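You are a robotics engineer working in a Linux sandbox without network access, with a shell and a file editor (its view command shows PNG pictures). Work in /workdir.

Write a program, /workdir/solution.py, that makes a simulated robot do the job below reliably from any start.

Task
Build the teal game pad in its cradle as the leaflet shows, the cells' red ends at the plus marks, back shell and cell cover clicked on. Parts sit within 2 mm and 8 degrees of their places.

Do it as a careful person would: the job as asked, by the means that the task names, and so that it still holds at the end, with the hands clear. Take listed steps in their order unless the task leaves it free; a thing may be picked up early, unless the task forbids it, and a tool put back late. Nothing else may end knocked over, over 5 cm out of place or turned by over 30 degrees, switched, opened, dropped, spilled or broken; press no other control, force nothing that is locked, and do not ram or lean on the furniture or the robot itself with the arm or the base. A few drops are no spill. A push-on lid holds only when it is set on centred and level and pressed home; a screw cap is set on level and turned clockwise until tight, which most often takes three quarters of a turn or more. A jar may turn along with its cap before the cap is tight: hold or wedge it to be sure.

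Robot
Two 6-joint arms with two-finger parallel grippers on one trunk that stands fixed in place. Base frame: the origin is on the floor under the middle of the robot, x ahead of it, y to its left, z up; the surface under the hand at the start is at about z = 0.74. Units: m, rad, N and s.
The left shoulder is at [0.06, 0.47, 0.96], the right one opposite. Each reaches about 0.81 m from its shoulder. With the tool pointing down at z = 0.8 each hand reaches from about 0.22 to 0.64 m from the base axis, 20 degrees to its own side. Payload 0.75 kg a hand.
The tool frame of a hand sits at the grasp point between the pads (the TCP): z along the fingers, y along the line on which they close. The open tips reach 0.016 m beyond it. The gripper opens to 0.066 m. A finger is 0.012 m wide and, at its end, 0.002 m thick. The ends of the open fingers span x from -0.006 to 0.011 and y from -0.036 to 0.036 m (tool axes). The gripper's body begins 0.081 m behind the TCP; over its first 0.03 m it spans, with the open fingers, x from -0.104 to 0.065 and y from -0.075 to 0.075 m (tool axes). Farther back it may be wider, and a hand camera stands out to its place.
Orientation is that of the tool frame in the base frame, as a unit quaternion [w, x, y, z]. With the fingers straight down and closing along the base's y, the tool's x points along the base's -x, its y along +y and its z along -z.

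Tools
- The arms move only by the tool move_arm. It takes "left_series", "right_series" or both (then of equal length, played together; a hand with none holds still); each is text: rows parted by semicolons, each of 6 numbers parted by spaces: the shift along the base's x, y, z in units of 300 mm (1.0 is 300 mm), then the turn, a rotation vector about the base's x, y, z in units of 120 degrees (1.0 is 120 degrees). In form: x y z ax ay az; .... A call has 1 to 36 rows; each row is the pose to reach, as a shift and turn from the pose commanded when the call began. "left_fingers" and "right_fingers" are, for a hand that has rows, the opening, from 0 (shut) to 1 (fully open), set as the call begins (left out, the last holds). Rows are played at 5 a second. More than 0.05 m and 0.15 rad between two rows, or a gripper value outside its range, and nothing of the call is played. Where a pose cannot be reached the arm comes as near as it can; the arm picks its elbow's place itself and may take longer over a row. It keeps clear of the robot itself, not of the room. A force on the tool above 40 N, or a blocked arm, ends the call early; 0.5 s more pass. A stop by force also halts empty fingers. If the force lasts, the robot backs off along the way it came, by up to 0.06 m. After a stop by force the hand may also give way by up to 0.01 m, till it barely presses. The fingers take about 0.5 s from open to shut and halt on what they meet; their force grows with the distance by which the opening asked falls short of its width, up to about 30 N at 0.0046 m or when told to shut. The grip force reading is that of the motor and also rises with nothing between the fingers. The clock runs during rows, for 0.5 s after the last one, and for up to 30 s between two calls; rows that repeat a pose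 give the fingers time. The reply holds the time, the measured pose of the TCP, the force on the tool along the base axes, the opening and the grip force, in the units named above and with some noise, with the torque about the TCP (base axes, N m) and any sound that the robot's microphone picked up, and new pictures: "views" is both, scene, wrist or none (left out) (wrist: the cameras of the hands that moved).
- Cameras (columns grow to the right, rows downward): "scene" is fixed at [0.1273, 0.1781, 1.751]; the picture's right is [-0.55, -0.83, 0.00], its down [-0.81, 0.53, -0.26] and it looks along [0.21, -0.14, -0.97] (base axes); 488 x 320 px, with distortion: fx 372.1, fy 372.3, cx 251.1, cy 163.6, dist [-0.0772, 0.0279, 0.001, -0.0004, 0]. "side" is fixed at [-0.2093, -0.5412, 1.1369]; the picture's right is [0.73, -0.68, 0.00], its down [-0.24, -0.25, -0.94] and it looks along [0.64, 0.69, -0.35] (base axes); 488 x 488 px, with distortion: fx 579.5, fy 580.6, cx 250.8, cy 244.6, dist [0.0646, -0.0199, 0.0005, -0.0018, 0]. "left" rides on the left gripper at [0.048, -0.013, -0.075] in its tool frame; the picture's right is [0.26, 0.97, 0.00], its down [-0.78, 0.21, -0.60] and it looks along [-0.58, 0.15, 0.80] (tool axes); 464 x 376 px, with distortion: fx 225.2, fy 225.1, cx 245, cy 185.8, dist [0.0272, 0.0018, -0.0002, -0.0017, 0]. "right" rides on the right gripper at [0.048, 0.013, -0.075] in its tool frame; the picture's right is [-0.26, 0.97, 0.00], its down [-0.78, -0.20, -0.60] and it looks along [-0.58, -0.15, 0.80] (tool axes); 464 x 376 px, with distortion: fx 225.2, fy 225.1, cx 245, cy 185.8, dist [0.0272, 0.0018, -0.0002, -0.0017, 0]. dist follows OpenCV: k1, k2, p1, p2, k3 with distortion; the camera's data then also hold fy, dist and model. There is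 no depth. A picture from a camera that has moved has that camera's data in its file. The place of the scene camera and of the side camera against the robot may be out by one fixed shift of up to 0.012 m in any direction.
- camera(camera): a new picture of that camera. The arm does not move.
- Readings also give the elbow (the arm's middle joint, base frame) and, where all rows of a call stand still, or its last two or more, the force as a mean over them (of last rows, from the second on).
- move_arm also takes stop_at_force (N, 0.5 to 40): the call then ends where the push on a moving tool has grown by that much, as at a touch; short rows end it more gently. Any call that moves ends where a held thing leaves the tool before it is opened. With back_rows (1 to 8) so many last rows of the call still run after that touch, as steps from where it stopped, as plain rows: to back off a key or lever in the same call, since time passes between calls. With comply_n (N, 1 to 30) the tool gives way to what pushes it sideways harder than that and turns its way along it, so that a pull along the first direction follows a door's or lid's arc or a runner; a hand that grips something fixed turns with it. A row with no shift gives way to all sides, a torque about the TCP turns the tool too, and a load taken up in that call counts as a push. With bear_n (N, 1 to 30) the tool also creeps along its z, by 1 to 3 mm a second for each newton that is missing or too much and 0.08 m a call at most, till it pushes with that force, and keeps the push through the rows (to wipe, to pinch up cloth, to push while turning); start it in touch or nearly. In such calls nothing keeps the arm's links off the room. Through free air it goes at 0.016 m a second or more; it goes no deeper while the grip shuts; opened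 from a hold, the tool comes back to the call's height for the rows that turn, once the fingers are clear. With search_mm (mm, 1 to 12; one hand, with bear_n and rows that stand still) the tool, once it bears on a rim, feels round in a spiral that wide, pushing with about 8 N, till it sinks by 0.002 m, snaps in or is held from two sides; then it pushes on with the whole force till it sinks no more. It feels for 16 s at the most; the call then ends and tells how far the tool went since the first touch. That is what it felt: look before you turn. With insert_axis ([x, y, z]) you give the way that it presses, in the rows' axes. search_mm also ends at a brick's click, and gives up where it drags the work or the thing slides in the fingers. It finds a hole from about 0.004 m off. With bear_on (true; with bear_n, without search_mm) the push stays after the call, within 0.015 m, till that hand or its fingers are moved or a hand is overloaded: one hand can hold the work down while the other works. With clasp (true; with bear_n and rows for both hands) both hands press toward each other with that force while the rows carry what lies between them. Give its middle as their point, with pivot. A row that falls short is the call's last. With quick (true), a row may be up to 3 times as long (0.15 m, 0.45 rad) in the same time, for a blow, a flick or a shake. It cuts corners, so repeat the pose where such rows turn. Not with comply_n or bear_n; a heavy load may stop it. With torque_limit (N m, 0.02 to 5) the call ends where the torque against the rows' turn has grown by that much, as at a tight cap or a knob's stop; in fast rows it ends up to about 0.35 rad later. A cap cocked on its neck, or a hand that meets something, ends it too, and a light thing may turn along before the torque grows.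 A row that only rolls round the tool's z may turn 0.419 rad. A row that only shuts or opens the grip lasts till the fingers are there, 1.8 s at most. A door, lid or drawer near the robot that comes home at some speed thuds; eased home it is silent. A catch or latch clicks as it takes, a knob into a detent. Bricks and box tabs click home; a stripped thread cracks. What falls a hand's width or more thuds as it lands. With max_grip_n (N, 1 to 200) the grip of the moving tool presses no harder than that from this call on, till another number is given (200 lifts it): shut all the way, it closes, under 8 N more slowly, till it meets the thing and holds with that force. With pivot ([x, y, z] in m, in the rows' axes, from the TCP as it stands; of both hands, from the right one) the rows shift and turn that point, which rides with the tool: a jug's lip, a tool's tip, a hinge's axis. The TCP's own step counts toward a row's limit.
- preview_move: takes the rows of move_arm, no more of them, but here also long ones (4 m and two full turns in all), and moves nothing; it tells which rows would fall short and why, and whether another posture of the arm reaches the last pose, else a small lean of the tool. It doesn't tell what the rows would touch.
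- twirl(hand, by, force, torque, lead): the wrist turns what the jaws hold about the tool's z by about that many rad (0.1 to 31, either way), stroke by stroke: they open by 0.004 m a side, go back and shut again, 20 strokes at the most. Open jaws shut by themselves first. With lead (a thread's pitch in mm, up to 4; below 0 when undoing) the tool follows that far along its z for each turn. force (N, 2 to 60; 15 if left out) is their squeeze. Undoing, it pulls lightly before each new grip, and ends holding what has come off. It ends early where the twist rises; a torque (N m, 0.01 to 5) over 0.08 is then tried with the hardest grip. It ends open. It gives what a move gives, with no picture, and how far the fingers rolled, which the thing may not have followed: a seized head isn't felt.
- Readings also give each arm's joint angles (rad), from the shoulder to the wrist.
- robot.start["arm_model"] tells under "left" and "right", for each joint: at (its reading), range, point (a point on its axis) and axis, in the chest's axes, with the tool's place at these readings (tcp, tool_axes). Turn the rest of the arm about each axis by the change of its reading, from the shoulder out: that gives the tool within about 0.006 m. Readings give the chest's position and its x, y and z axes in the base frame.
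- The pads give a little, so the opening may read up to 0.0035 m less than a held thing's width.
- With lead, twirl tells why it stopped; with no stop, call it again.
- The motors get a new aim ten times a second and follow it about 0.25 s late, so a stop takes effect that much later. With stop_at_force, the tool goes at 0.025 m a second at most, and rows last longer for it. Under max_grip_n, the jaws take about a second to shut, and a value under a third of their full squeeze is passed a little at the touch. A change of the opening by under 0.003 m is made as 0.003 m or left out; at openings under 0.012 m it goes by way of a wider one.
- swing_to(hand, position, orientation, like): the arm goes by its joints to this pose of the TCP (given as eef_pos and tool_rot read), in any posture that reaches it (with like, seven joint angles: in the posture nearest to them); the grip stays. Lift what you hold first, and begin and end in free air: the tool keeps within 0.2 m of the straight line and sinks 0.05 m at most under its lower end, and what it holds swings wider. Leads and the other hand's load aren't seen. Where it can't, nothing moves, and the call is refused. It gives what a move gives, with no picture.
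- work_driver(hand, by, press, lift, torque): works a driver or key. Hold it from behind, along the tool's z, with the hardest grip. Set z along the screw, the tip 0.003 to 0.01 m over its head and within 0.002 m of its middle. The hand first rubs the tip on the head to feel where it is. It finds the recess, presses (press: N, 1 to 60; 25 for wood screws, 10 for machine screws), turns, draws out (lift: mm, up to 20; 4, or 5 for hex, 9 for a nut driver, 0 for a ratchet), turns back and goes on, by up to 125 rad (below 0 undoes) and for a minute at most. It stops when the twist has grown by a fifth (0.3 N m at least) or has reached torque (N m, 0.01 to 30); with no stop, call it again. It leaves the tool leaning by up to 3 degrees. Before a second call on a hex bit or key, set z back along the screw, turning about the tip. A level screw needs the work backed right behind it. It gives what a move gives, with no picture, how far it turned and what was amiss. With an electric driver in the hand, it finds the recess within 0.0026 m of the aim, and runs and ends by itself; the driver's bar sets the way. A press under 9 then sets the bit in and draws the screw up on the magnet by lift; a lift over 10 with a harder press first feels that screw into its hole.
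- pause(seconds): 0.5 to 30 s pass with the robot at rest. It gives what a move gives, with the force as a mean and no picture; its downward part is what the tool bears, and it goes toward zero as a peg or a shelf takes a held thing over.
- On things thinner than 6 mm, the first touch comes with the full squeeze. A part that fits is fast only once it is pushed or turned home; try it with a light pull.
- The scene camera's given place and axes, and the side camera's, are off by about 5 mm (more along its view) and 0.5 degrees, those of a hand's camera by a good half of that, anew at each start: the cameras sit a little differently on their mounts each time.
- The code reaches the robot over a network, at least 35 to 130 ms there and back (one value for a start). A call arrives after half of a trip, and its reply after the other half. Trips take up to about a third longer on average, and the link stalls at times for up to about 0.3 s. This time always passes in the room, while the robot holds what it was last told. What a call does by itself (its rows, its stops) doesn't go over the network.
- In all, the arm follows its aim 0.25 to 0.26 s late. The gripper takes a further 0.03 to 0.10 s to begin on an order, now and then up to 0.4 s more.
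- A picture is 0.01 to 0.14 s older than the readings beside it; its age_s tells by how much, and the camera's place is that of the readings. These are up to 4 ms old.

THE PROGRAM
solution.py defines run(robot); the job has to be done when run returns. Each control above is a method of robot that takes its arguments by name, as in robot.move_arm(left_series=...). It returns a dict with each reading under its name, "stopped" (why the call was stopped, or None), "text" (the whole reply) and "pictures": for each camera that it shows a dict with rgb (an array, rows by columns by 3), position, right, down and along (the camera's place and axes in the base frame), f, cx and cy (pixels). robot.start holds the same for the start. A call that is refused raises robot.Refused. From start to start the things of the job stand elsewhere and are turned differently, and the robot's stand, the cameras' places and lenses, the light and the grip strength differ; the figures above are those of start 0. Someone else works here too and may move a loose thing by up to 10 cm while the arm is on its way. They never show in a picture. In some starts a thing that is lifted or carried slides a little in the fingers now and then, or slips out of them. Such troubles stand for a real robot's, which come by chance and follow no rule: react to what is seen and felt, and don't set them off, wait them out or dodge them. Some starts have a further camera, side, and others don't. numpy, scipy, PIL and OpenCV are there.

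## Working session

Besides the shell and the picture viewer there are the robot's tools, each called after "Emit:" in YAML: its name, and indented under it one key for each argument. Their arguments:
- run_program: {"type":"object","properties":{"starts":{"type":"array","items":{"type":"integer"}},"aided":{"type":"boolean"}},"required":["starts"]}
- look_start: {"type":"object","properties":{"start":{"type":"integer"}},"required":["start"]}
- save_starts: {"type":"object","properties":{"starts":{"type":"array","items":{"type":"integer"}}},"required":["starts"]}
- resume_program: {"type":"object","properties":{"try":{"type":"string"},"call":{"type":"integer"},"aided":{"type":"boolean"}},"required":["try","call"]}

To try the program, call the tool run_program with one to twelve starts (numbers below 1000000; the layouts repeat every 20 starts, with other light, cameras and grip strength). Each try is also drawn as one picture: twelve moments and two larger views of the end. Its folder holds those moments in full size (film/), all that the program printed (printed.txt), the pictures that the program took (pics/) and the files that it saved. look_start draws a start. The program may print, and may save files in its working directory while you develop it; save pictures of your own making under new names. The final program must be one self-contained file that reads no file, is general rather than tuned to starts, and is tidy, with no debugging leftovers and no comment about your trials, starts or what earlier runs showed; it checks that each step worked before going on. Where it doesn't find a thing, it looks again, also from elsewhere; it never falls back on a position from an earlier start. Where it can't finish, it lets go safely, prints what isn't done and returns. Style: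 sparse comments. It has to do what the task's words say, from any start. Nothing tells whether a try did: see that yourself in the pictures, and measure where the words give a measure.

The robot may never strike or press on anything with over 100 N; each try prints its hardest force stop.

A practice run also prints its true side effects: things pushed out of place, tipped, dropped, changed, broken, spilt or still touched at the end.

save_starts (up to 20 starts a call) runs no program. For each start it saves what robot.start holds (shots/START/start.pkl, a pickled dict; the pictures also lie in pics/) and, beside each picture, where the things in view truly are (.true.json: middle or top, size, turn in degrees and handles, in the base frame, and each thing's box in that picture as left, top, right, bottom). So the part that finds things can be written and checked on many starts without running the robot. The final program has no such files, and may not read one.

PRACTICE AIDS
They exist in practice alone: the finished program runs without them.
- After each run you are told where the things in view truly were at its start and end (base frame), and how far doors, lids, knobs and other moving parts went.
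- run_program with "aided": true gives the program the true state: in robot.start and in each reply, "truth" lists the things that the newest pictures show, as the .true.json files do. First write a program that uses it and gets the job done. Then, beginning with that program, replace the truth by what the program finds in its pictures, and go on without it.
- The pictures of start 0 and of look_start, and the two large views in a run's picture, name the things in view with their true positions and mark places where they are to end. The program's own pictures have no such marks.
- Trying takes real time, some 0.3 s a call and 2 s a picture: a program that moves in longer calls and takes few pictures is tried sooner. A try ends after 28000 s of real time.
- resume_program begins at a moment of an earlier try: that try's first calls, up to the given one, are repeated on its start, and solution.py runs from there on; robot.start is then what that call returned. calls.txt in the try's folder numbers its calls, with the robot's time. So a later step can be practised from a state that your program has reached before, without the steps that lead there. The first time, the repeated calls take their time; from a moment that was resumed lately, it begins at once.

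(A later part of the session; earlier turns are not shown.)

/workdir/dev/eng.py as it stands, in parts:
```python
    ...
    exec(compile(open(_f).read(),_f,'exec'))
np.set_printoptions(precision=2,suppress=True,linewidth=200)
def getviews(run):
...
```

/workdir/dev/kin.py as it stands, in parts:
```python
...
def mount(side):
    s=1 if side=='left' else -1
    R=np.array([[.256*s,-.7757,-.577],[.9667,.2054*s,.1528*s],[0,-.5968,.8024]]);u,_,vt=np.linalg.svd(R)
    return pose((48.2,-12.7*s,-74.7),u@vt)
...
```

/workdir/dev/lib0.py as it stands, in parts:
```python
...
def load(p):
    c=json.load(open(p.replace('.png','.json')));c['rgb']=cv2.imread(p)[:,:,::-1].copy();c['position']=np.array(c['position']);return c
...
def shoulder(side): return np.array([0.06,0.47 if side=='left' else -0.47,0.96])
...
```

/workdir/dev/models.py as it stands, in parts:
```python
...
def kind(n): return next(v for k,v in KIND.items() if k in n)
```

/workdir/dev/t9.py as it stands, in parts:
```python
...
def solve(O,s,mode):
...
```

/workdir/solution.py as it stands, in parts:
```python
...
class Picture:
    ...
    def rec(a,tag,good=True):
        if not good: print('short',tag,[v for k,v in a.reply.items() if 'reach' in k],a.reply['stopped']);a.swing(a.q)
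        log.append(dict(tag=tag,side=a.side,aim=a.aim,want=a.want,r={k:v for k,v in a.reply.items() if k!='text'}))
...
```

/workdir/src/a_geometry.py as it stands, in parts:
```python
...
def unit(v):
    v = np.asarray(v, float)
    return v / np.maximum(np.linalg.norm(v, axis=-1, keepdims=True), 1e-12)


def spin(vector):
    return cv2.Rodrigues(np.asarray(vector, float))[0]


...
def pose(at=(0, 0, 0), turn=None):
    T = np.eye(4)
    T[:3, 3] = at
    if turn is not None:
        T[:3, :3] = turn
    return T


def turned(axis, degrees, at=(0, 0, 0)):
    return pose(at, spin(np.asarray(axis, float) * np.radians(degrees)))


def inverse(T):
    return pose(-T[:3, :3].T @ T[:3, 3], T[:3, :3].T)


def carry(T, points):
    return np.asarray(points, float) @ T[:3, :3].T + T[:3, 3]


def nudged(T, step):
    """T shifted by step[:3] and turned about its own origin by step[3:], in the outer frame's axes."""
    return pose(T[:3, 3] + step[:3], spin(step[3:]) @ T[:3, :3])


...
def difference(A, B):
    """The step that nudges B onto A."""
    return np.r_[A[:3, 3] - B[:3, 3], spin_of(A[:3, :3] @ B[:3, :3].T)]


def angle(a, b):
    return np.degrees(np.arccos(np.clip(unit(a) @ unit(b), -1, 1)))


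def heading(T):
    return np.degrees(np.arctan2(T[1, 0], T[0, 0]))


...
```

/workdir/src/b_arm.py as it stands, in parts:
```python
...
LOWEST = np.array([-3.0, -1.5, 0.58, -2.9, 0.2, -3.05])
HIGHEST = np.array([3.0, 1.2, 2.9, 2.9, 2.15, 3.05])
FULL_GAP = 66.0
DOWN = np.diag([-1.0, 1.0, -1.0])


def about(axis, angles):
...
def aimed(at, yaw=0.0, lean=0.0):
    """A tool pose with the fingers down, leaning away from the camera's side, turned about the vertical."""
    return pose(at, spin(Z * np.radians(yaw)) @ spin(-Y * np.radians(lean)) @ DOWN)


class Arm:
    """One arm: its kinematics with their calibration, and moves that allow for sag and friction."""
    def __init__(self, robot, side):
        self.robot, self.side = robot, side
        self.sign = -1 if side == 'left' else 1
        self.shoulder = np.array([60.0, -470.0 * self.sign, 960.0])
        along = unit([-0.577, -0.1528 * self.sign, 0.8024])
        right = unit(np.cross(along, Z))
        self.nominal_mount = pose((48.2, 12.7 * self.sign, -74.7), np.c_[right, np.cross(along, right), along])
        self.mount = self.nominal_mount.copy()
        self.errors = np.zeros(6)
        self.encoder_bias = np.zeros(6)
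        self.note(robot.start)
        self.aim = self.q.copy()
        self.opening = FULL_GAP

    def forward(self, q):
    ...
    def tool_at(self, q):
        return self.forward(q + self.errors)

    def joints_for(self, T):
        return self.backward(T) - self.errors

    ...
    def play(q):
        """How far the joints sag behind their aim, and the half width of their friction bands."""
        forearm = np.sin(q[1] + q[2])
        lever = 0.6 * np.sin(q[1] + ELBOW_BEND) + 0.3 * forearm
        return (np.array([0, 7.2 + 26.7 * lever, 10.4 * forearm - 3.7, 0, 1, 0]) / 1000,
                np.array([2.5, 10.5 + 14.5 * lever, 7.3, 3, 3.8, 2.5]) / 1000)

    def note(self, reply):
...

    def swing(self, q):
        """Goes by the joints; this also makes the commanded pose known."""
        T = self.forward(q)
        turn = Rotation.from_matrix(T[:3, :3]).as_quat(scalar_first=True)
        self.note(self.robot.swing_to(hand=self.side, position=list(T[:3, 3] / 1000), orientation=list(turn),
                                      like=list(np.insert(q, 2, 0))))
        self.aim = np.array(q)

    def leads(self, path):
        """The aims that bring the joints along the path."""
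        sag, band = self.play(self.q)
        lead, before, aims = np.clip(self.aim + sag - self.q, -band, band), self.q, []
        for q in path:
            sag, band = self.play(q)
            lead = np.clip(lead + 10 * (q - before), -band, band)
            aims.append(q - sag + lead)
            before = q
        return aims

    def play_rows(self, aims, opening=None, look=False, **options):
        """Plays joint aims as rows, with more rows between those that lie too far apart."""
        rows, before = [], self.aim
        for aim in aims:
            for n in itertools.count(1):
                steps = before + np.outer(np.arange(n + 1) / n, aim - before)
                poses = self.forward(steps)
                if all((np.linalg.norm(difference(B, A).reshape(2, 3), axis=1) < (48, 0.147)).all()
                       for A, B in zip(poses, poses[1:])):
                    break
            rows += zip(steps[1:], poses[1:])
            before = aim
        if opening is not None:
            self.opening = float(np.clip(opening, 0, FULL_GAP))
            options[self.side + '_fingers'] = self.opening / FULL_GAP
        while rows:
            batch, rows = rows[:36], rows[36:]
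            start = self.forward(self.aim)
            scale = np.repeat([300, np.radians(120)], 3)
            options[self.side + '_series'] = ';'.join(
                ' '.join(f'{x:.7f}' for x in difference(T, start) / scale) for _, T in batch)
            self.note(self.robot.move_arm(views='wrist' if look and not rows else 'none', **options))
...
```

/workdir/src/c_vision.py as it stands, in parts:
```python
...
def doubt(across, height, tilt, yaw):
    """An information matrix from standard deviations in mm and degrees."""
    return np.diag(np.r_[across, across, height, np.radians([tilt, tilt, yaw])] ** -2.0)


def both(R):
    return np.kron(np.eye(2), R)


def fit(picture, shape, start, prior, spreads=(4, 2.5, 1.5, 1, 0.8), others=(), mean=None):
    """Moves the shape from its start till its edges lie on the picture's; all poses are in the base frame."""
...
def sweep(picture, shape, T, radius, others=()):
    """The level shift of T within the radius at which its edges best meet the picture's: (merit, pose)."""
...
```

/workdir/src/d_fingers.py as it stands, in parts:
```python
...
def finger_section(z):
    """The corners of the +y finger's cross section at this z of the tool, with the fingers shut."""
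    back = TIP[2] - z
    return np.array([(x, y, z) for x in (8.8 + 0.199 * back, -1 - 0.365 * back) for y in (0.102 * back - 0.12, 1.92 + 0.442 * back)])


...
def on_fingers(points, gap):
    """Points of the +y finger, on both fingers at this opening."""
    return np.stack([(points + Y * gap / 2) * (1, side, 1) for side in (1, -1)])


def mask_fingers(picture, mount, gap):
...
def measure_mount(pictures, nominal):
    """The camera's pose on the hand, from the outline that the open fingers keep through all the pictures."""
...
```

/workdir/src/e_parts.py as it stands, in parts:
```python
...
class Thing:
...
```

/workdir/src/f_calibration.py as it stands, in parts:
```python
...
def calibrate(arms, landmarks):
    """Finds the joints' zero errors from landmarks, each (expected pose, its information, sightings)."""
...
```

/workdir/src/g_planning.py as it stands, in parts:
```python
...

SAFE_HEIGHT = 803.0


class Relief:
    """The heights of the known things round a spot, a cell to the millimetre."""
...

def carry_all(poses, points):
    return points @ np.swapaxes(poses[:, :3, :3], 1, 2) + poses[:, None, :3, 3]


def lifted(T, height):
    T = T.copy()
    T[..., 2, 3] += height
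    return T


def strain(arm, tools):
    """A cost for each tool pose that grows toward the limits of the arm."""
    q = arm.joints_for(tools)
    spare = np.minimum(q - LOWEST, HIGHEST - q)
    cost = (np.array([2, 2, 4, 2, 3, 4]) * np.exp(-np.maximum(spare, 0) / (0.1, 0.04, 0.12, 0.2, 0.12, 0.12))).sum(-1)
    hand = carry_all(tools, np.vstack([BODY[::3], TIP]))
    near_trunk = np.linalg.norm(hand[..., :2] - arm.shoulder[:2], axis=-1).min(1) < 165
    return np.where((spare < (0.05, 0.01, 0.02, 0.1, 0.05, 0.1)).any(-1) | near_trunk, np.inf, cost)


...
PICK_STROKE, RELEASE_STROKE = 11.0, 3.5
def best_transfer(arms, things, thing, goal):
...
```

```bash
cd /workdir; python - <<'E'
s=open('src/b_arm.py').read()
a=s.index("    def swing(self, q):")
s=s[:a]+'''    def swing(self, q):
        """Goes by the joints; this also makes the commanded pose known."""
        T = nudged(self.forward(q), -self.drift)
        turn = Rotation.from_matrix(T[:3, :3]).as_quat(scalar_first=True)
        self.note(self.robot.swing_to(hand=self.side, position=list(T[:3, 3] / 1000), orientation=list(turn),
                                      like=list(np.insert(q, 2, 0))))
        self.aim, self.astray = np.array(q), False

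    def lose_aim(self):
        self.aim, self.astray = self.q - self.play(self.q)[0], True

    def leads(self, path):
        """The aims that bring the joints along the path."""
        sag, band = self.play(self.q)
        lead, before, aims = np.clip(self.aim + sag - self.q, -band, band), self.q, []
        for q in path:
            sag, band = self.play(q)
            lead = np.clip(lead + 10 * (q - before), -band, band)
            aims.append(q - sag + lead)
            before = q
        return aims

    def play_rows(self, aims, opening=None, look=False, **options):
        """Plays joint aims as rows, with more rows between those that lie too far apart."""
        rows, before = [], self.aim
        for aim in aims:
            for n in itertools.count(1):
                steps = before + np.outer(np.arange(n + 1) / n, aim - before)
                poses = self.forward(steps)
                if all((np.linalg.norm(difference(B, A).reshape(2, 3), axis=1) < (48, 0.147)).all()
                       for A, B in zip(poses, poses[1:])):
                    break
            rows += zip(steps[1:], poses[1:])
            before = aim
        if opening is not None:
            self.opening = float(np.clip(opening, 0, FULL_GAP))
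            options[self.side + '_fingers'] = self.opening / FULL_GAP
        while rows:
            batch, rows = rows[:36], rows[36:]
            start = self.forward(self.aim)
            scale = np.repeat([300, np.radians(120)], 3)
            options[self.side + '_series'] = ';'.join(
                ' '.join(f'{x:.7f}' for x in difference(T, start) / scale) for _, T in batch)
            self.note(self.robot.move_arm(views='wrist' if look and not rows else 'none', **options))
            self.aim = batch[-1][0]
            if self.reply['stopped'] or any('out of reach' in key for key in self.reply):
                trace('stopped', self.reply['stopped'], [v for k, v in self.reply.items() if 'of reach' in k])  # dev
                self.lose_aim()
                return False
        return True

    def follow(self, path, rest=1, free=True, **options):
        """Moves along a path of joint angles; in free air it learns from where the arm ends up."""
        aims = self.leads(path)
        done = self.play_rows(aims + aims[-1:] * rest, **options)
        record(self, path, free)  # dev
        if done and free:
            change = np.clip(0.7 * difference(self.forward(self.q), self.forward(path[-1])), -DRIFT_STEP, DRIFT_STEP)
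            self.drift += change
            self.aim = self.aim + self.joint_step(self.aim, change)
        return done

    def stay(self, rows=1, **options):
        return self.play_rows([self.aim] * rows, **options)

    def joint_step(self, q, change):
        here = self.forward(q)
        by_joint = np.array([difference(T, here) for T in self.forward(q + 1e-5 * np.eye(6))]).T * 1e5
        return np.linalg.solve(by_joint, change)

    def line(self, T, step=12.0, start=None):
        """Joints along a straight way to T."""
        start = self.tool if start is None else start
        way = difference(T, start)
        n = int(max(np.linalg.norm(way[:3]) / step, np.linalg.norm(way[3:]) / 0.1)) + 1
        return list(self.joints_for(np.array([nudged(start, way * (k + 1) / n) for k in range(n)])))

    def arc(self, q, start):
        """Joints along the way to q in joint space."""
        way = difference(self.tool_at(q), self.tool_at(start))
        n = int(max(np.linalg.norm(way[:3]) / 36, abs(q - start).max() / 0.125, np.linalg.norm(way[3:]) / 0.125)) + 1
        return [start + (q - start) * (k + 1) / n for k in range(n)]

    def go(self, T, step=6.0, **options):
        return self.follow(self.line(T, step), **options)

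    def headroom(self, T):
        """How far the hand and its load would be above the safe height."""
        points = [BODY, on_fingers(finger_section(TIP[2]), FULL_GAP).reshape(-1, 3)]
        if self.load:
            points.append(carry(self.hold, self.load.kind.shape.corners))
        return carry(T, np.vstack(points))[:, 2].min() - SAFE_HEIGHT

    def travel(self, T, **options):
        """Up, across and down to T."""
        up, over = (lifted(U, max(0, -self.headroom(U))) for U in (self.tool, T))
        if self.astray:
            self.go(lifted(up, 25), 15, free=False)
            self.swing(np.clip(self.aim, LOWEST, HIGHEST))
            up = self.tool
        path = self.line(up, 15)
        for q in self.arc(self.joints_for(over), path[-1]):
            U = self.tool_at(q)
            q[1] += min(0, self.headroom(U)) / np.linalg.norm(U[:2, 3] - self.shoulder[:2])
            path.append(q)
        return self.follow(path + self.line(T, 12, over), **options)
'''
s=s.replace("""        self.note(robot.start)
        self.aim = self.q.copy()
        self.opening = FULL_GAP
""","""        self.drift = np.zeros(6)
        self.opening = FULL_GAP
        self.load = self.hold = None
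        self.note(robot.start)
        self.lose_aim()
""")
s=s.replace("FULL_GAP = 66.0\n","FULL_GAP = 66.0\nSAFE_HEIGHT = 803.0\nDRIFT_STEP = np.repeat([3, 0.015], 3)\n")
open('src/b_arm.py','w').write(s)
s=open('src/g_planning.py').read()
s=s.replace("SAFE_HEIGHT = 803.0\n\n\n","")
a=s.index("def carry_all");b=s.index("def strain")
geo=s[a:b];s=s[:a]+s[b:]
open('src/g_planning.py','w').write(s)
s=open('src/a_geometry.py').read()
s=s.replace("def nudged(T, step):",geo+"def nudged(T, step):")
open('src/a_geometry.py','w').write(s)
E
cat > dev/rec.py <<'E'


import os, pickle, time
_T0 = time.time()
_CALLS = [0]
def trace(*a):
    with open('trace.txt', 'a') as f:
        with np.printoptions(precision=2, suppress=True, linewidth=200):
            print(f'[{_CALLS[0]}]', *[round(float(x), 2) if isinstance(x, (float, np.floating)) else x for x in a], file=f)
def dump(**k):
    with open('log.pkl', 'ab') as f: pickle.dump(dict(call=_CALLS[0], **k), f)
def record(arm, path, free):
    dump(what='follow', side=arm.side, path=np.array(path), free=free, q=arm.q, aim=arm.aim, drift=arm.drift.copy(), seen=arm.picture is not None, errors=arm.errors.copy(), force=arm.force)
def slim(r):
    r = {k: v for k, v in r.items() if k not in ('text',)}
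    if r.get('pictures'): r['pictures'] = {n: {k: v for k, v in p.items() if k != 'rgb'} for n, p in r['pictures'].items()}
    return r
class Recorder:
    def __init__(self, robot):
        self.robot, self.start, self.Refused = robot, robot.start, robot.Refused
        dump(what='start', reply=slim(robot.start))
    def __getattr__(self, name):
        def call(**k):
            r = getattr(self.robot, name)(**k); _CALLS[0] += 1
            dump(what='call', name=name, args=k, reply=slim(r))
            extra = {k: v for k, v in r.items() if 'sound' in k or 'heard' in k or 'search' in k or 'felt' in k}
            if extra: trace(extra)
            return r
        return call
def shown(sighting, thing, why=''):
    dump(what='sight', side=sighting.picture.arm.side, kind=thing.kind.name, camera=sighting.camera, pose=sighting.pose, support=sighting.support, count=sighting.count, why=why, mount=sighting.picture.arm.mount, gap=sighting.picture.gap)
E
cat > dev/x1.py <<'E'


SHELL={0:(.432,.14),1:(.475,.002),2:(.49,.063),3:(.486,-.038),4:(.479,.012),5:(.481,.003),6:(.365,-.008),7:(.489,-.012),8:(.425,-.046),9:(.423,.096),10:(.535,.052),11:(.419,.054),12:(.477,.017),13:(.523,.066),14:(.519,.06),15:(.424,.09),16:(.49,.07),17:(.442,.104),18:(.487,.009),19:(.478,-.052)}
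def truth_things(truth):
    out=[]
    for t in truth:
        n=t['name'];c=np.array(t['centre'])*1000
        k=next((KEYS[c_] for c_ in KEYS if c_ in n and 'round' in n),None) or next((v for w,v in dict(menu=MENU,cross=CROSS,motor=MOTOR,shoulder=SHOULDER,square=SQUARE,narrow=NARROW,cell=CELL,board=BOARD).items() if w in n),None)
        if k is None: continue
        T=turned(Z,t['yaw'],c)@turned(Y,90) if k is CELL else turned(Z,t['yaw'],c)@pose(-k.shape.middle)
        out.append(Thing(k,T))
    return out

def home(arm): return aimed((270,-330*arm.sign,960))

class B:
    def sight(self,picture,thing,prior,radius=0.,spreads=(3,2,1.5,1,.8,.8),why=''):
        others=[(o.kind.shape,o.pose) for o in self.things if o is not thing and o.kind is not CRADLE and np.linalg.norm(o.middle-thing.middle)<o.kind.shape.radius+thing.kind.shape.radius+20]
        T=sweep(picture,thing.kind.shape,thing.pose,radius,others)[1] if radius else thing.pose
        g=fit(picture,thing.kind.shape,T,prior,spreads,others,thing.pose);shown(g,thing,why)
        return g
    def setup(self,robot,s):
        self.arms=arms=[Arm(robot,k) for k in('left','right')]
        for a in arms: a.swing(a.joints_for(home(a)))
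        S=turned(Z,-90,np.r_[np.array(SHELL[s%20])*1000,754.3]);S0=S;seen=[];V=[]
        def find(p,first):
            nonlocal S
            p.pose=p.arm.tool_at(p.q)@p.arm.mount
            n=sum(g.picture.arm is p.arm for g in seen)
            m,T=max((sweep(p,FRONT.shape,lifted(S,dz)@turned(Z,a),35 if n<2 else 12) for a in((-6,-3,0,3,6) if n<3 else(0,)) for dz in((-10,0,10) if n<1 else(0,))),key=lambda a:a[0])
            g=fit(p,FRONT.shape,T,doubt(30,30,10,10),(6,4,3,2,1.5,1,.8,.8));trace('shell',p.arm.side,m,g.support,g.count)
            if g.support>.45 and g.count>150:
                seen.append(g);S,=calibrate(arms,[(S0,doubt(30,1,.1,2),seen)])
        for a in arms:
            y=-a.sign;P=[]
            for x,yy,lean in ((270,330,-15),(420,330,-10),(520,250,10),(480,60,0),(380,90,-10),(270,90,-15)):
                a.travel(aimed((x,y*yy,925),0,lean),look=True);P.append(a.picture)
            a.mount=measure_mount(P,a.nominal_mount);V+=P
            for p in P: mask_fingers(p,a.mount,66)
            c=S[:3,3];radial=np.degrees(np.arctan2(*(c-a.shoulder)[1::-1]))
            for roll,lean,side,dist in ((50,10,0,210),(165,10,15,180),(100,0,-20,150),(-20,-15,-15,140),(-85,0,20,170),(-160,20,0,150)):
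                for extra in range(0,40,3):
                    R=spin(Z*np.radians(radial))@spin(-Y*np.radians(lean+extra))@spin(X*np.radians(side))@spin(Z*np.radians(roll))@DOWN
                    T=pose(c-R@(unit([-.36,.1*y,.93])*dist+a.mount[:3,3]),R)
                    if strain(a,T[None])[0]<2.5: break
                else: continue
                T=lifted(T,max(0,-a.headroom(T)))
                a.travel(T,look=True);find(a.picture,0);V.append(a.picture)
            a.travel(home(a))
        trace('calib',S[:3,3],heading(S),[a.errors*1000 for a in arms])
        self.front=Thing(FRONT,S,True);self.things=[self.front,Thing(CRADLE,S,True)]+truth_things(robot.start['truth'])
        for p in V: p.pose=p.arm.tool_at(p.q)@p.arm.mount
        E=turned(Z,-90,S[:3,3]*(1,1,0)+(125,0,741.5))
        m,T=max((sweep(p,BACK.shape,E@turned(Z,a),80) for p in (V[3],V[4],V[-9],V[-8]) for a in range(-20,21,5)),key=lambda a:a[0]);trace('back',m,T[:3,3],heading(T))
        self.things.append(Thing(BACK,T))
    def move_assembly(self,base,T):
        D=T@inverse(base.pose)
        for o in self.things:
            if o.step: o.pose=D@o.pose
    def watch_load(self,arm,loose=1.):
        thing=arm.load;thing.pose=arm.tool@arm.hold;A=both(arm.tool[:3,:3])
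        g=self.sight(arm.picture,thing,A@np.diag(np.r_[loose,.5,loose,np.radians([.6,1.5*loose,.6])]**-2.)@A.T,why='held')
        trace('  held',g.support,g.count,A.T@difference(g.pose,thing.pose)*[1,1,1,57,57,57])
        if g.support>.35: thing.pose=g.pose;arm.hold=inverse(arm.tool)@g.pose
    def pick(self,plan):
        arm,thing=plan.arm,plan.thing;thing.pose=plan.pick@inverse(plan.grasp);k=thing.kind
        prior=doubt(8,1.5,10 if k is BOARD else .7,.1 if k.turns==ROUND and k is not CELL else 8)
        top=carry(thing.pose,k.shape.corners)[:,2].max()-carry(plan.pick,TIP)[2]
        arm.travel(lifted(plan.pick,top+28),opening=plan.width+PICK_STROKE+3,look=True,max_grip_n=k.squeeze)
        for h,rad in((top+7,10),(0,2),(None,0)):
            g=self.sight(arm.picture,thing,prior,rad,why='pick');trace('  see',g.support,g.count,difference(g.pose,thing.pose)*[1,1,1,57,57,57])
            if g.support>.35 and g.count>25: thing.pose=g.pose
            elif rad>5: return False
            if h is not None: arm.go(lifted(thing.pose@plan.grasp,h),look=True,opening=plan.width+PICK_STROKE)
        for _ in range(2):
            miss=both(arm.tool[:3,:3]).T@difference(thing.pose@plan.grasp,arm.tool);trace('  miss',miss*[1,1,1,57,57,57])
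            if (abs(miss[:3])<(1.5,1.5,1)).all(): break
            arm.go(thing.pose@plan.grasp,1,look=True)
        arm.stay(6,opening=0);trace('  gap',arm.gap,plan.width,arm.reply[arm.side+'_grasp_force'])
        miss=both(arm.tool[:3,:3]).T@difference(thing.pose@plan.grasp,arm.tool)
        arm.hold=nudged(inverse(plan.grasp),miss*[1,0,1,0,1,0]);arm.load=thing
        arm.go(lifted(arm.tool,25),8,look=True);self.watch_load(arm)
        if arm.gap<plan.width-4.5: arm.load=None;return False
        return True
    def place(self,plan,step):
        arm,thing=plan.arm,plan.thing
        base=next((o for o in self.things if o.step and o.kind is {CELL:BOARD,COVER:BACK}.get(step.kind,FRONT)),self.front)
        seat=inverse(self.front.pose)@plan.put@inverse(plan.grasp)
        goal=lambda:self.front.pose@seat
        tool=lambda h:lifted(goal()@inverse(arm.hold),h)
        def look(rad=0):
            self.watch_load(arm,.5)
            g=self.sight(arm.picture,base,doubt(3,2,.3,1),rad,why='base');trace('  base',g.support,g.count,difference(g.pose,base.pose)*[1,1,1,57,57,57])
            if g.support>.35: self.move_assembly(base,g.pose)
            e=both(self.front.pose[:3,:3]).T@difference(thing.pose,goal());trace('  ERR',e*[1,1,1,57,57,57],arm.force);return e
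        arm.travel(tool(step.stroke+22),look=True);look(5)
        if arm.gap<plan.width-4.5: arm.load=None;trace('LOST');return False
        arm.go(tool(step.stroke+8),4,look=True);look()
        for tries in range(5):
            if tries: arm.go(tool(step.stroke+4),3,free=False)
            arm.go(tool(step.stroke+1.5),1.5,look=True);e=look()
            for _ in range(2):
                if np.hypot(*e[:2])<.6: break
                arm.go(tool(step.stroke+1.5),.5,look=True);e=look()
            if tries<4:
                arm.go(tool(-1.5),1.,free=False,look=True,rest=2);e=look()
                trace('PUSH',step.kind.name,tries,e[:3])
                if e[2]>1.5 and tries==0:
                    arm.go(tool(-5),1.5,free=False,look=True,rest=2);e=look();trace('PUSH more',e[:3])
            else:
                arm.stay(3,bear_n=4,search_mm=3,insert_axis=[0,0,-1],look=True);arm.lose_aim();e=look();trace('SEARCH',e[:3],arm.reply['text'][:300])
            if e[2]<1.5: break
        arm.stay(4,opening=arm.gap+RELEASE_STROKE+2);arm.load=None
        arm.go(lifted(arm.tool,30),5,look=True,free=False);thing.step=step
        g=self.sight(arm.picture,base,doubt(3,2,.3,1),why='base')
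        if g.support>.35: self.move_assembly(base,g.pose)
        g=self.sight(arm.picture,thing,doubt(2,2,3,.1 if thing.kind.turns==ROUND else 5),2,why='check');thing.pose=g.pose
        trace('DONE',step.kind.name,g.support,both(self.front.pose[:3,:3]).T@difference(thing.pose,goal())*[1,1,1,57,57,57]);return True

def run(robot):
    s=int(os.getcwd().split('start')[-1].split('_')[0]);robot=Recorder(robot);b=B();b.setup(robot,s);last=None
    for step in STEPS[:14]:
        c=[t for t in b.things if t.kind is step.kind and t.step is None]
        if not c: continue
        plan=min((best_transfer(b.arms,b.things,t,b.front.pose@step.seat) for t in c),key=lambda o:o.cost)
        trace('STEP',step.kind.name,plan.arm.side,plan.cost,angle(plan.put[:3,2],-Z))
        if plan.cost>14: continue
        if last and last is not plan.arm: last.travel(home(last))
        last=plan.arm
        if b.pick(plan): b.place(plan,step)
        else: trace('PICK FAILED');plan.arm.stay(3,opening=40)
    last.travel(home(last));print('real',round(time.time()-_T0),'sim',last.reply['clock'])
E
cat > build.sh <<'E'
#!/bin/bash
cd /workdir; cat src/*.py dev/rec.py "$@" > solution.py; python -c "import ast;ast.parse(open('solution.py').read())"
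E
chmod +x build.sh; ./build.sh dev/x1.py
sed -i 's/^np.set_printoptions/def trace(*a): pass\ndef record(*a): pass\ndef shown(*a): pass\nnp.set_printoptions/' dev/eng.py; python -c "
import pickle;r=pickle.load(open('/workdir/runs/009_start26/log.pkl','rb'))[0]['r'];print(type(r['truth']),r['truth'][0])"
```

```text
<class 'list'> {'name': 'orange round key', 'centre': [0.422, -0.152, 0.747], 'size': [0.015, 0.015, 0.015], 'yaw': 145.0, 'tilt': 0, 'foot_top_z': [0.74, 0.755]}
```

Emit:
run_program:
  starts: [20,26,28,29]
  aided: true

```text
start 20: the program crashed; ended at 348 s after 120 calls; force stops 3, the hardest at 48 N; side effects: gp menu0 is still touched; gp front is still touched; picture: runs/010_start20/film.png
truly, at the start (base frame, m): orange round key middle [0.489, -0.009, 0.747], turned 137.0 degrees; purple round key middle [0.346, 0.012, 0.747], turned 150.0 degrees; white round key middle [0.447, -0.034, 0.747], turned -100.0 degrees; pink round key middle [0.491, -0.06, 0.747], turned -125.0 degrees; cross key middle [0.313, -0.258, 0.749], turned 76.0 degrees; menu key middle [0.337, 0.091, 0.747], turned -18.0 degrees; menu key middle [0.542, -0.053, 0.747], turned -11.0 degrees; shoulder key middle [0.393, -0.107, 0.747], turned 131.0 degrees; rumble motor middle [0.295, -0.094, 0.752], turned -158.0 degrees; shoulder key middle [0.339, 0.188, 0.747], turned -168.0 degrees; rumble motor middle [0.347, -0.036, 0.752], turned -134.0 degrees; square contact pad middle [0.469, 0.408, 0.756], turned -102.0 degrees; square contact pad middle [0.456, 0.344, 0.756], turned -102.0 degrees; narrow contact pad middle [0.445, 0.293, 0.756], turned -12.0 degrees; circuit board middle [0.55, 0.372, 0.759], turned -96.0 degrees; pad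 cell middle [0.341, 0.246, 0.747], turned -160.0 degrees
truly, at the end (base frame, m): orange round key middle [0.447, 0.193, 0.762], turned -13.0 degrees; purple round key middle [0.439, 0.177, 0.762], turned 76.0 degrees; white round key middle [0.447, -0.034, 0.747], turned -100.0 degrees; pink round key middle [0.493, -0.059, 0.747], turned -124.0 degrees; cross key middle [0.313, -0.258, 0.749], turned 76.0 degrees; menu key middle [0.385, 0.165, 0.755], turned 90.0 degrees; menu key middle [0.542, -0.053, 0.747], turned -11.0 degrees; shoulder key middle [0.393, -0.107, 0.747], turned 131.0 degrees; rumble motor middle [0.295, -0.094, 0.752], turned -158.0 degrees; shoulder key middle [0.339, 0.188, 0.747], turned -168.0 degrees; rumble motor middle [0.347, -0.036, 0.752], turned -134.0 degrees; square contact pad middle [0.469, 0.408, 0.756], turned -102.0 degrees; square contact pad middle [0.456, 0.344, 0.756], turned -102.0 degrees; narrow contact pad middle [0.445, 0.293, 0.756], turned -12.0 degrees; circuit board middle [0.55, 0.372, 0.759], turned -96.0 degrees; pad cell middle [0.341, 0.246, 0.747], turned -160.0 degrees
Traceback (most recent call last):
  File "solution.py", line 1137, in run
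    if b.pick(plan): b.place(plan,step)
                     ~~~~~~~^^^^^^^^^^^
  File "solution.py", line 1111, in place
    arm.go(tool(step.stroke+1.5),.5,look=True);e=look()
                                                 ~~~~^^
  File "solution.py", line 1099, in look
    self.watch_load(arm,.5)
    ~~~~~~~~~~~~~~~^^^^^^^^
  File "solution.py", line 1069, in watch_load
    g=self.sight(arm.picture,thing,A@np.diag(np.r_[loose,.5,loose,np.radians([.6,1.5*loose,.6])]**-2.)@A.T,why='held')
  File "solution.py", line 1027, in sight
    g=fit(picture,thing.kind.shape,T,prior,spreads,others,thing.pose);shown(g,thing,why)
  File "solution.py", line 568, in fit
    back = inverse(picture.pose)
                   ^^^^^^^^^^^^
AttributeError: 'NoneType' object has no attribute 'pose'

start 26: the program ran to its end; ended at 758 s after 287 calls; force stops 0; side effects: none; picture: runs/010_start26/film.png
truly, at the start (base frame, m): orange round key middle [0.422, -0.152, 0.747], turned 145.0 degrees; purple round key middle [0.45, 0.078, 0.747], turned -12.0 degrees; white round key middle [0.372, -0.145, 0.747], turned -45.0 degrees; pink round key middle [0.2, 0.021, 0.747], turned 91.0 degrees; cross key middle [0.41, -0.201, 0.749], turned -11.0 degrees; menu key middle [0.226, -0.242, 0.747], turned -143.0 degrees; menu key middle [0.228, -0.325, 0.747], turned -57.0 degrees; shoulder key middle [0.283, -0.037, 0.747], turned -165.0 degrees; rumble motor middle [0.261, -0.221, 0.752], turned 52.0 degrees; shoulder key middle [0.299, -0.285, 0.747], turned -89.0 degrees; rumble motor middle [0.314, -0.181, 0.752], turned -169.0 degrees; square contact pad middle [0.363, 0.267, 0.756], turned -90.0 degrees; square contact pad middle [0.363, 0.201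, 0.756], turned -90.0 degrees; narrow contact pad middle [0.363, 0.149, 0.756], turned 0.0 degrees; circuit board middle [0.468, 0.166, 0.757], turned 83.0 degrees; pad cell middle [0.229, 0.068, 0.747], turned -56.0 degrees
truly, at the end (base frame, m): orange round key middle [0.389, 0.039, 0.756], turned 34.0 degrees; purple round key middle [0.374, 0.024, 0.756], turned 33.0 degrees; white round key middle [0.354, -0.001, 0.763], turned -79.0 degrees; pink round key middle [0.2, 0.021, 0.747], turned 91.0 degrees; cross key middle [0.38, -0.035, 0.766], turned -39.0 degrees; menu key middle [0.364, -0.016, 0.757], turned 90.0 degrees; menu key middle [0.228, -0.325, 0.747], turned -57.0 degrees; shoulder key middle [0.386, 0.008, 0.775], turned -84.0 degrees; rumble motor middle [0.364, -0.059, 0.762], turned -171.0 degrees; shoulder key middle [0.298, -0.284, 0.748], turned -90.0 degrees; rumble motor middle [0.371, 0.01, 0.762], turned 116.0 degrees; square contact pad middle [0.383, 0.28, 0.756], turned -94.0 degrees; square contact pad middle [0.377, 0.014, 0.78], turned -7.0 degrees; narrow contact pad middle [0.376, 0.161, 0.756], turned -4.0 degrees; circuit board middle [0.496, 0.165, 0.753], turned 86.0 degrees; pad cell middle [0.229, 0.068, 0.747], turned -56.0 degrees
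real 1197 sim 758.1

start 28: the program ran to its end; ended at 322 s after 112 calls; force stops 0; side effects: none; picture: runs/010_start28/film.png
truly, at the start (base frame, m): orange round key middle [0.396, -0.388, 0.747], turned 86.0 degrees; purple round key middle [0.486, -0.298, 0.747], turned 156.0 degrees; white round key middle [0.345, -0.244, 0.747], turned -99.0 degrees; pink round key middle [0.382, -0.192, 0.747], turned -147.0 degrees; cross key middle [0.692, -0.251, 0.749], turned -116.0 degrees; menu key middle [0.49, -0.177, 0.747], turned 172.0 degrees; menu key middle [0.42, -0.237, 0.747], turned -9.0 degrees; shoulder key middle [0.549, -0.195, 0.747], turned 45.0 degrees; rumble motor middle [0.289, -0.185, 0.752], turned 114.0 degrees; shoulder key middle [0.308, -0.092, 0.747], turned 21.0 degrees; rumble motor middle [0.431, -0.195, 0.752], turned 60.0 degrees; square contact pad middle [0.397, 0.225, 0.756], turned -91.0 degrees; square contact pad middle [0.396, 0.159, 0.756], turned -91.0 degrees; narrow contact pad middle [0.394, 0.107, 0.756], turned -1.0 degrees; circuit board middle [0.295, 0.076, 0.754], turned 118.0 degrees; pad cell middle [0.334, 0.012, 0.747], turned 93.0 degrees
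truly, at the end (base frame, m): orange round key middle [0.44, -0.012, 0.756], turned -102.0 degrees; purple round key middle [0.425, -0.026, 0.756], turned 33.0 degrees; white round key middle [0.41, -0.012, 0.756], turned 48.0 degrees; pink round key middle [0.425, 0.003, 0.756], turned 145.0 degrees; cross key middle [0.692, -0.251, 0.749], turned -116.0 degrees; menu key middle [0.419, -0.065, 0.762], turned -90.0 degrees; menu key middle [0.415, -0.043, 0.757], turned 90.0 degrees; shoulder key middle [0.549, -0.195, 0.747], turned 45.0 degrees; rumble motor middle [0.289, -0.185, 0.752], turned 114.0 degrees; shoulder key middle [0.308, -0.092, 0.747], turned 21.0 degrees; rumble motor middle [0.431, -0.195, 0.752], turned 60.0 degrees; square contact pad middle [0.397, 0.225, 0.756], turned -91.0 degrees; square contact pad middle [0.396, 0.159, 0.756], turned -91.0 degrees; narrow contact pad middle [0.394, 0.107, 0.756], turned -1.0 degrees; circuit board middle [0.295, 0.076, 0.754], turned 118.0 degrees; pad cell middle [0.334, 0.012, 0.747], turned 93.0 degrees
real 319 sim 321.5

start 29: the program crashed; ended at 409 s after 145 calls; force stops 0; side effects: gp motor0 is still touched; picture: runs/010_start29/film.png
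truly, at the start (base frame, m): orange round key middle [0.316, -0.061, 0.747], turned 118.0 degrees; purple round key middle [0.366, -0.042, 0.747], turned -118.0 degrees; white round key middle [0.345, 0.053, 0.747], turned 72.0 degrees; pink round key middle [0.367, -0.119, 0.747], turned 22.0 degrees; cross key middle [0.468, -0.087, 0.749], turned -17.0 degrees; menu key middle [0.415, -0.098, 0.747], turned 2.0 degrees; menu key middle [0.553, -0.113, 0.747], turned 151.0 degrees; shoulder key middle [0.342, 0.16, 0.747], turned 4.0 degrees; rumble motor middle [0.592, 0.17, 0.752], turned 70.0 degrees; shoulder key middle [0.326, -0.184, 0.747], turned 72.0 degrees; rumble motor middle [0.27, 0.079, 0.752], turned -19.0 degrees; square contact pad middle [0.43, 0.354, 0.756], turned -97.0 degrees; square contact pad middle [0.422, 0.288, 0.756], turned -97.0 degrees; narrow contact pad middle [0.416, 0.237, 0.756], turned -7.0 degrees; circuit board middle [0.377, 0.326, 0.75], turned 84.0 degrees; pad cell middle [0.273, 0.151, 0.747], turned 28.0 degrees
truly, at the end (base frame, m): orange round key middle [0.44, 0.139, 0.756], turned 146.0 degrees; purple round key middle [0.425, 0.124, 0.756], turned -15.0 degrees; white round key middle [0.411, 0.139, 0.756], turned -146.0 degrees; pink round key middle [0.386, -0.169, 0.747], turned 22.0 degrees; cross key middle [0.425, 0.053, 0.758], turned 0.0 degrees; menu key middle [0.415, -0.097, 0.747], turned 2.0 degrees; menu key middle [0.553, -0.113, 0.747], turned 151.0 degrees; shoulder key middle [0.342, 0.16, 0.747], turned 4.0 degrees; rumble motor middle [0.43, -0.083, 0.806], turned 46.0 degrees; shoulder key middle [0.326, -0.184, 0.747], turned 72.0 degrees; rumble motor middle [0.422, 0.207,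 0.749], turned 21.0 degrees; square contact pad middle [0.43, 0.354, 0.756], turned -97.0 degrees; square contact pad middle [0.422, 0.288, 0.756], turned -97.0 degrees; narrow contact pad middle [0.416, 0.237, 0.756], turned -7.0 degrees; circuit board middle [0.377, 0.326, 0.75], turned 84.0 degrees; pad cell middle [0.273, 0.151, 0.747], turned 28.0 degrees
Traceback (most recent call last):
  File "solution.py", line 1137, in run
    if b.pick(plan): b.place(plan,step)
                     ~~~~~~~^^^^^^^^^^^
  File "solution.py", line 1108, in place
    arm.go(tool(step.stroke+1.5),1.5,look=True);e=look()
                                                  ~~~~^^
  File "solution.py", line 1099, in look
    self.watch_load(arm,.5)
    ~~~~~~~~~~~~~~~^^^^^^^^
  File "solution.py", line 1069, in watch_load
    g=self.sight(arm.picture,thing,A@np.diag(np.r_[loose,.5,loose,np.radians([.6,1.5*loose,.6])]**-2.)@A.T,why='held')
  File "solution.py", line 1027, in sight
    g=fit(picture,thing.kind.shape,T,prior,spreads,others,thing.pose);shown(g,thing,why)
  File "solution.py", line 568, in fit
    back = inverse(picture.pose)
                   ^^^^^^^^^^^^
AttributeError: 'NoneType' object has no attribute 'pose'
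```

```bash
cd /workdir; cat runs/010_start28/trace.txt | cut -c1-150 | head -130
```

```text
[9] shell left 0.68 0.61 583
[10] shell left 0.69 0.7 452
[12] shell left 0.74 0.77 532
[13] shell left 0.73 0.67 433
[14] shell left 0.74 0.75 413
[15] shell left 0.75 0.73 442
[20] stopped None ['row 11 (row 11: the arm is stretched; short by 0.009 m and 0.017 rad)']
[25] shell right 0.72 0.71 436
[26] shell right 0.77 0.71 415
[28] shell right 0.77 0.79 575
[29] shell right 0.75 0.71 587
[30] shell right 0.75 0.78 579
[31] shell right 0.77 0.79 550
[32] calib [432.33 -60.66 753.94] -89.14 [array([ -3.65,  -1.37, -15.  ,  36.77, -28.57,   1.09]), array([ -4.26, -10.37,  15.79, -14.71, -33.92, -10.
[32] back 0.8 [555.06 -60.66 741.5 ] -95.0
[32] STEP pink key right 2.19 11.99
[33]   see 0.72 71 [ 2.98 -6.17 -0.23 -0.02 -0.02 -0.  ]
[34]   see 0.79 78 [-0.36 -0.16  0.07  0.01  0.   -0.  ]
[35]   see 0.76 79 [ 0.03 -0.02 -0.42  0.02 -0.13  0.  ]
[35]   miss [ 1.03 -1.9   1.59  0.26 -0.    0.16]
[36]   miss [ 0.91 -0.33 -0.98  0.16  0.26  0.18]
[37]   gap 13.9 10.9 18.6
[38]   held 0.6 49 [ 0.17 -0.16 -0.17 -0.03  0.11 -0.01]
[39]   held 0.65 49 [0.05 0.01 0.   0.01 0.02 0.  ]
[39]   base 0.74 354 [ 0.86  2.71 -0.19 -0.02  0.03 -0.16]
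[39]   ERR [ 2.12 -2.26 28.58  0.32  0.02  0.08] [1.2 1.2 2. ]
[40]   held 0.63 49 [-0.02 -0.03 -0.11  0.01  0.11  0.  ]
[40]   base 0.74 344 [ 0.47 -0.06 -0.04  0.01 -0.01  0.03]
[40]   ERR [-1.45  2.93 15.11  0.37  0.44 -0.2 ] [1.3 2.5 1.1]
[41]   held 0.65 49 [-0.02  0.01 -0.06  0.02  0.02  0.  ]
[41]   base 0.73 360 [-0.31  0.03  0.    0.   -0.02 -0.02]
[41]   ERR [ 0.32 -1.94  7.59 -0.37 -0.03  0.13] [ 1.2 -0.2  0.8]
[42]   held 0.66 49 [-0.   -0.01 -0.02  0.03  0.    0.01]
[42]   base 0.73 356 [-0.01  0.05  0.04  0.   -0.01  0.02]
[42]   ERR [-0.52  0.89  8.01  0.07 -0.06 -0.09] [-6.2 -6.4  0.5]
[43]   held 0.69 48 [-0.02 -0.09  0.1   0.   -0.15  0.  ]
[43]   base 0.73 356 [-0.34 -0.41  0.07 -0.01 -0.05  0.17]
[43]   ERR [ 0.59 -0.41  5.26 -0.3  -0.32 -0.28] [ 3.   2.5 -0.9]
[44]   held 0.57 44 [ 0.11 -0.04 -0.    0.02  0.01  0.  ]
[44]   base 0.7 353 [-0.11 -0.25 -0.01 -0.02 -0.05 -0.17]
[44]   ERR [ 0.67  0.1   0.89 -0.18  0.14 -0.1 ] [-0.9 -1.4  4.1]
[44] PUSH pink key 0 [0.67 0.1  0.89]
[46] DONE pink key 0.69 [-0.13  0.2   1.13  0.63  0.71 -0.1 ]
[46] STEP orange key right 3.03 12.13
[47]   see 0.58 73 [ 0.2  -6.3  -0.45  0.03 -0.   -0.  ]
[48]   see 0.54 79 [ 0.11 -0.18 -0.63 -0.03 -0.03  0.  ]
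[49]   see 0.59 80 [ 0.   -0.06 -0.28 -0.01 -0.12 -0.  ]
[49]   miss [ 0.32 -0.2   0.32  0.17  0.07 -0.12]
[50]   gap 13.9 10.9 19.9
[51]   held 0.62 51 [ 0.11 -0.19  0.17 -0.03 -0.15 -0.01]
[52]   held 0.71 50 [ 0.05 -0.04  0.02 -0.01  0.05 -0.  ]
[52]   base 0.64 373 [ 2.61 -2.29  0.02  0.28 -0.04  0.24]
[52]   ERR [-2.96 -4.39 25.3  -0.01 -0.47  0.11] [-1.8 -1.9  1.6]
[53]   held 0.73 50 [ 0.07 -0.03 -0.07 -0.02  0.14 -0.  ]
[53]   base 0.57 324 [-0.02 -0.42  0.09  0.1  -0.04  0.  ]
[53]   ERR [-0.47  1.17 14.13  0.01  0.   -0.12] [1.  1.9 0.9]
[54]   held 0.71 51 [-0.17  0.01 -0.08 -0.03  0.05 -0.01]
[54]   base 0.55 320 [-0.37 -0.05  0.02  0.03 -0.08  0.01]
[54]   ERR [ 0.15  0.08  6.98 -0.04 -0.2  -0.11] [-2.1 -3.1  0.8]
[55]   held 0.64 44 [ 0.17  0.05 -0.   -0.01  0.04 -0.  ]
[55]   base 0.58 312 [ 0.34 -0.08 -0.03  0.04 -0.04 -0.  ]
[55]   ERR [-0.26  0.43  0.19  0.15 -0.09  0.12] [1.2 2.8 7.8]
[55] PUSH orange key 0 [-0.26  0.43  0.19]
[57] DONE orange key 0.68 [ 0.01  0.49  0.31  0.53 -0.84  0.13]
[57] STEP purple key right 0.99 6.48
[58]   see 0.48 68 [ 2.17 -7.03 -0.54  0.01 -0.03  0.  ]
[59]   see 0.58 80 [-0.32  0.02 -0.42 -0.   -0.12 -0.  ]
[60]   see 0.44 89 [-0.04 -0.02 -0.19 -0.02 -0.1   0.  ]
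[60]   miss [ 0.96 -1.37  1.01 -0.11  0.05  0.33]
[61]   miss [-1.07 -0.28 -1.43  0.22 -0.15 -0.14]
[63]   gap 9.5 10.9 19.2
[64]   held 0.58 45 [-0.86 -0.02 -0.13 -0.04  0.44 -0.  ]
[65]   held 0.63 44 [-0.05 -0.05 -0.01 -0.03 -0.01 -0.  ]
[65]   base 0.66 358 [-2.96  1.8  -0.02 -0.04  0.07 -0.26]
[65]   ERR [ 1.56  0.59 27.1   0.09  0.28  0.43] [1.8 0.8 2. ]
[66]   held 0.59 42 [-0.06 -0.12  0.   -0.04 -0.08 -0.  ]
[66]   base 0.68 331 [-0.01  0.08 -0.28  0.01  0.07  0.02]
[66]   ERR [ 0.78  0.72 16.05  0.22 -0.11  0.04] [-4.5 -5.5  1.8]
[67]   held 0.54 44 [ 0.09  0.1   0.12 -0.02 -0.02 -0.  ]
[67]   base 0.66 307 [ 0.1  -0.21  0.22  0.01  0.02 -0.05]
[67]   ERR [-3.24  2.32  9.44  0.66  0.62 -0.04] [-0.1 -0.9  2. ]
[68]   held 0.46 47 [ 0.21 -0.08  0.02 -0.01 -0.03 -0.  ]
[68]   base 0.65 308 [-0.33 -0.6   0.27 -0.11 -0.   -0.02]
[68]   ERR [ 1.18 -0.46  4.26 -0.32  0.05  0.01] [2.  2.8 2.4]
[69]   held 0.38 48 [ 0.17 -0.06  0.02 -0.   -0.04 -0.  ]
[69]   base 0.62 318 [ 0.07  0.36 -0.03 -0.02  0.03  0.01]
[69]   ERR [ 0.7   0.12  8.92 -0.18 -0.55  0.09] [ 1.8  1.5 -1.1]
[70]   held 0.25 23 [-0.35  0.1  -0.16  0.04  0.17  0.  ]
[70]   base 0.62 303 [-0.21 -0.22  0.11 -0.05 -0.04 -0.13]
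[70]   ERR [ 0.56 -0.48 -1.85 -0.15  0.1   0.09] [ 0.  -0.2  3.5]
[70] PUSH purple key 0 [ 0.56 -0.48 -1.85]
[72] DONE purple key 0.55 [ 0.53  0.06 -1.09 -0.31  0.96  0.08]
[72] STEP white key right 0.97 6.12
[73]   see 0.8 69 [ 1.91 -8.33 -0.21 -0.01 -0.03  0.  ]
[74]   see 0.69 86 [-0.14  0.11 -0.52  0.01 -0.04 -0.  ]
[75]   see 0.75 93 [-0.03 -0.17  0.05  0.01  0.07 -0.  ]
[75]   miss [-1.73 -0.71 -0.89 -0.11 -0.03 -0.19]
[76]   miss [ 0.79 -0.21 -0.72 -0.03  0.    0.01]
[77]   gap 9.5 10.9 19.8
[78]   held 0.5 38 [ 0.09 -0.08 -0.01 -0.03  0.32 -0.  ]
[79]   held 0.63 41 [ 0.07 -0.05  0.03 -0.03  0.12 -0.  ]
[79]   base 0.72 446 [ 2.71 -1.39 -0.09  0.12 -0.12  0.09]
[79]   ERR [-1.26 -2.4  27.95  0.32 -0.   -0.1 ] [1.  1.4 1.7]
[80]   held 0.61 42 [-0.01 -0.01 -0.07  0.01  0.14  0.  ]
[80]   base 0.66 426 [-0.19 -0.19  0.04  0.06  0.05  0.01]
[80]   ERR [-0.81  2.3  15.41  0.1  -0.03  0.31] [-1.9 -2.   0. ]
[81]   held 0.73 42 [ 0.02 -0.01 -0.   -0.    0.12 -0.  ]
[81]   base 0.66 366 [-0.04 -0.09 -0.07 -0.04 -0.05  0.03]
[81]   ERR [ 0.2  -0.33  5.63  0.07  0.15  0.07] [3.5 2.2 4.1]
[82]   held 0.58 37 [ 0.03  0.   -0.03  0.02  0.04  0.  ]
[82]   base 0.64 352 [ 0.2   0.53 -0.03  0.   -0.03 -0.09]
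[82]   ERR [-0.23  0.12  0.69  0.35 -0.1   0.11] [-4.3 -7.   1.1]
[82] PUSH white key 0 [-0.23  0.12  0.69]
[84] DONE white key 0.68 [ 0.28 -0.29  0.74  0.36  0.01  0.11]
[84] STEP menu key right 0.94 0.45
[85]   see 0.78 119 [ 1.92 -5.96 -0.67  0.08 -0.18  0.67]
[86]   see 0.75 112 [ 0.18 -0.16 -1.03 -0.03 -0.23 -0.35]
[87]   see 0.67 114 [-0.17  0.07 -0.77 -0.07 -0.12 -0.64]
[87]   miss [-1.95  0.66 -1.19 -0.23 -0.79  0.81]
[88]   miss [ 1.6  -1.42  0.67  0.4   0.42  0.33]
[90]   gap 6.1 7.35 30.6
[91]   held 0.46 35 [-0.18 -0.03 -0.05  0.   -0.03  0.  ]
[92]   held 0.52 36 [-0.08  0.02 -0.05  0.02 -0.1  -0.02]
[92]   base 0.7 321 [-2.29 -2.92  0.27 -0.01 -0.19  0.01]
[92]   ERR [-3.99  1.33 27.25 -0.35  0.2   0.06] [1.  0.9 0.8]
[93]   held 0.63 30 [ 0.02 -0.09 -0.04  0.   -0.04 -0.03]
[93]   base 0.66 572 [-0.4  -0.09 -0.2   0.02 -0.2  -0.07]
[93]   ERR [ 1.25  1.5  11.45 -0.51 -0.3  -0.12] [1.7 1.8 0.9]
[94]   held 0.57 20 [-0.06 -0.01 -0.02  0.01 -0.05 -0.02]
[94]   base 0.64 561 [-0.17 -0.27  0.02 -0.04 -0.11 -0.02]
```

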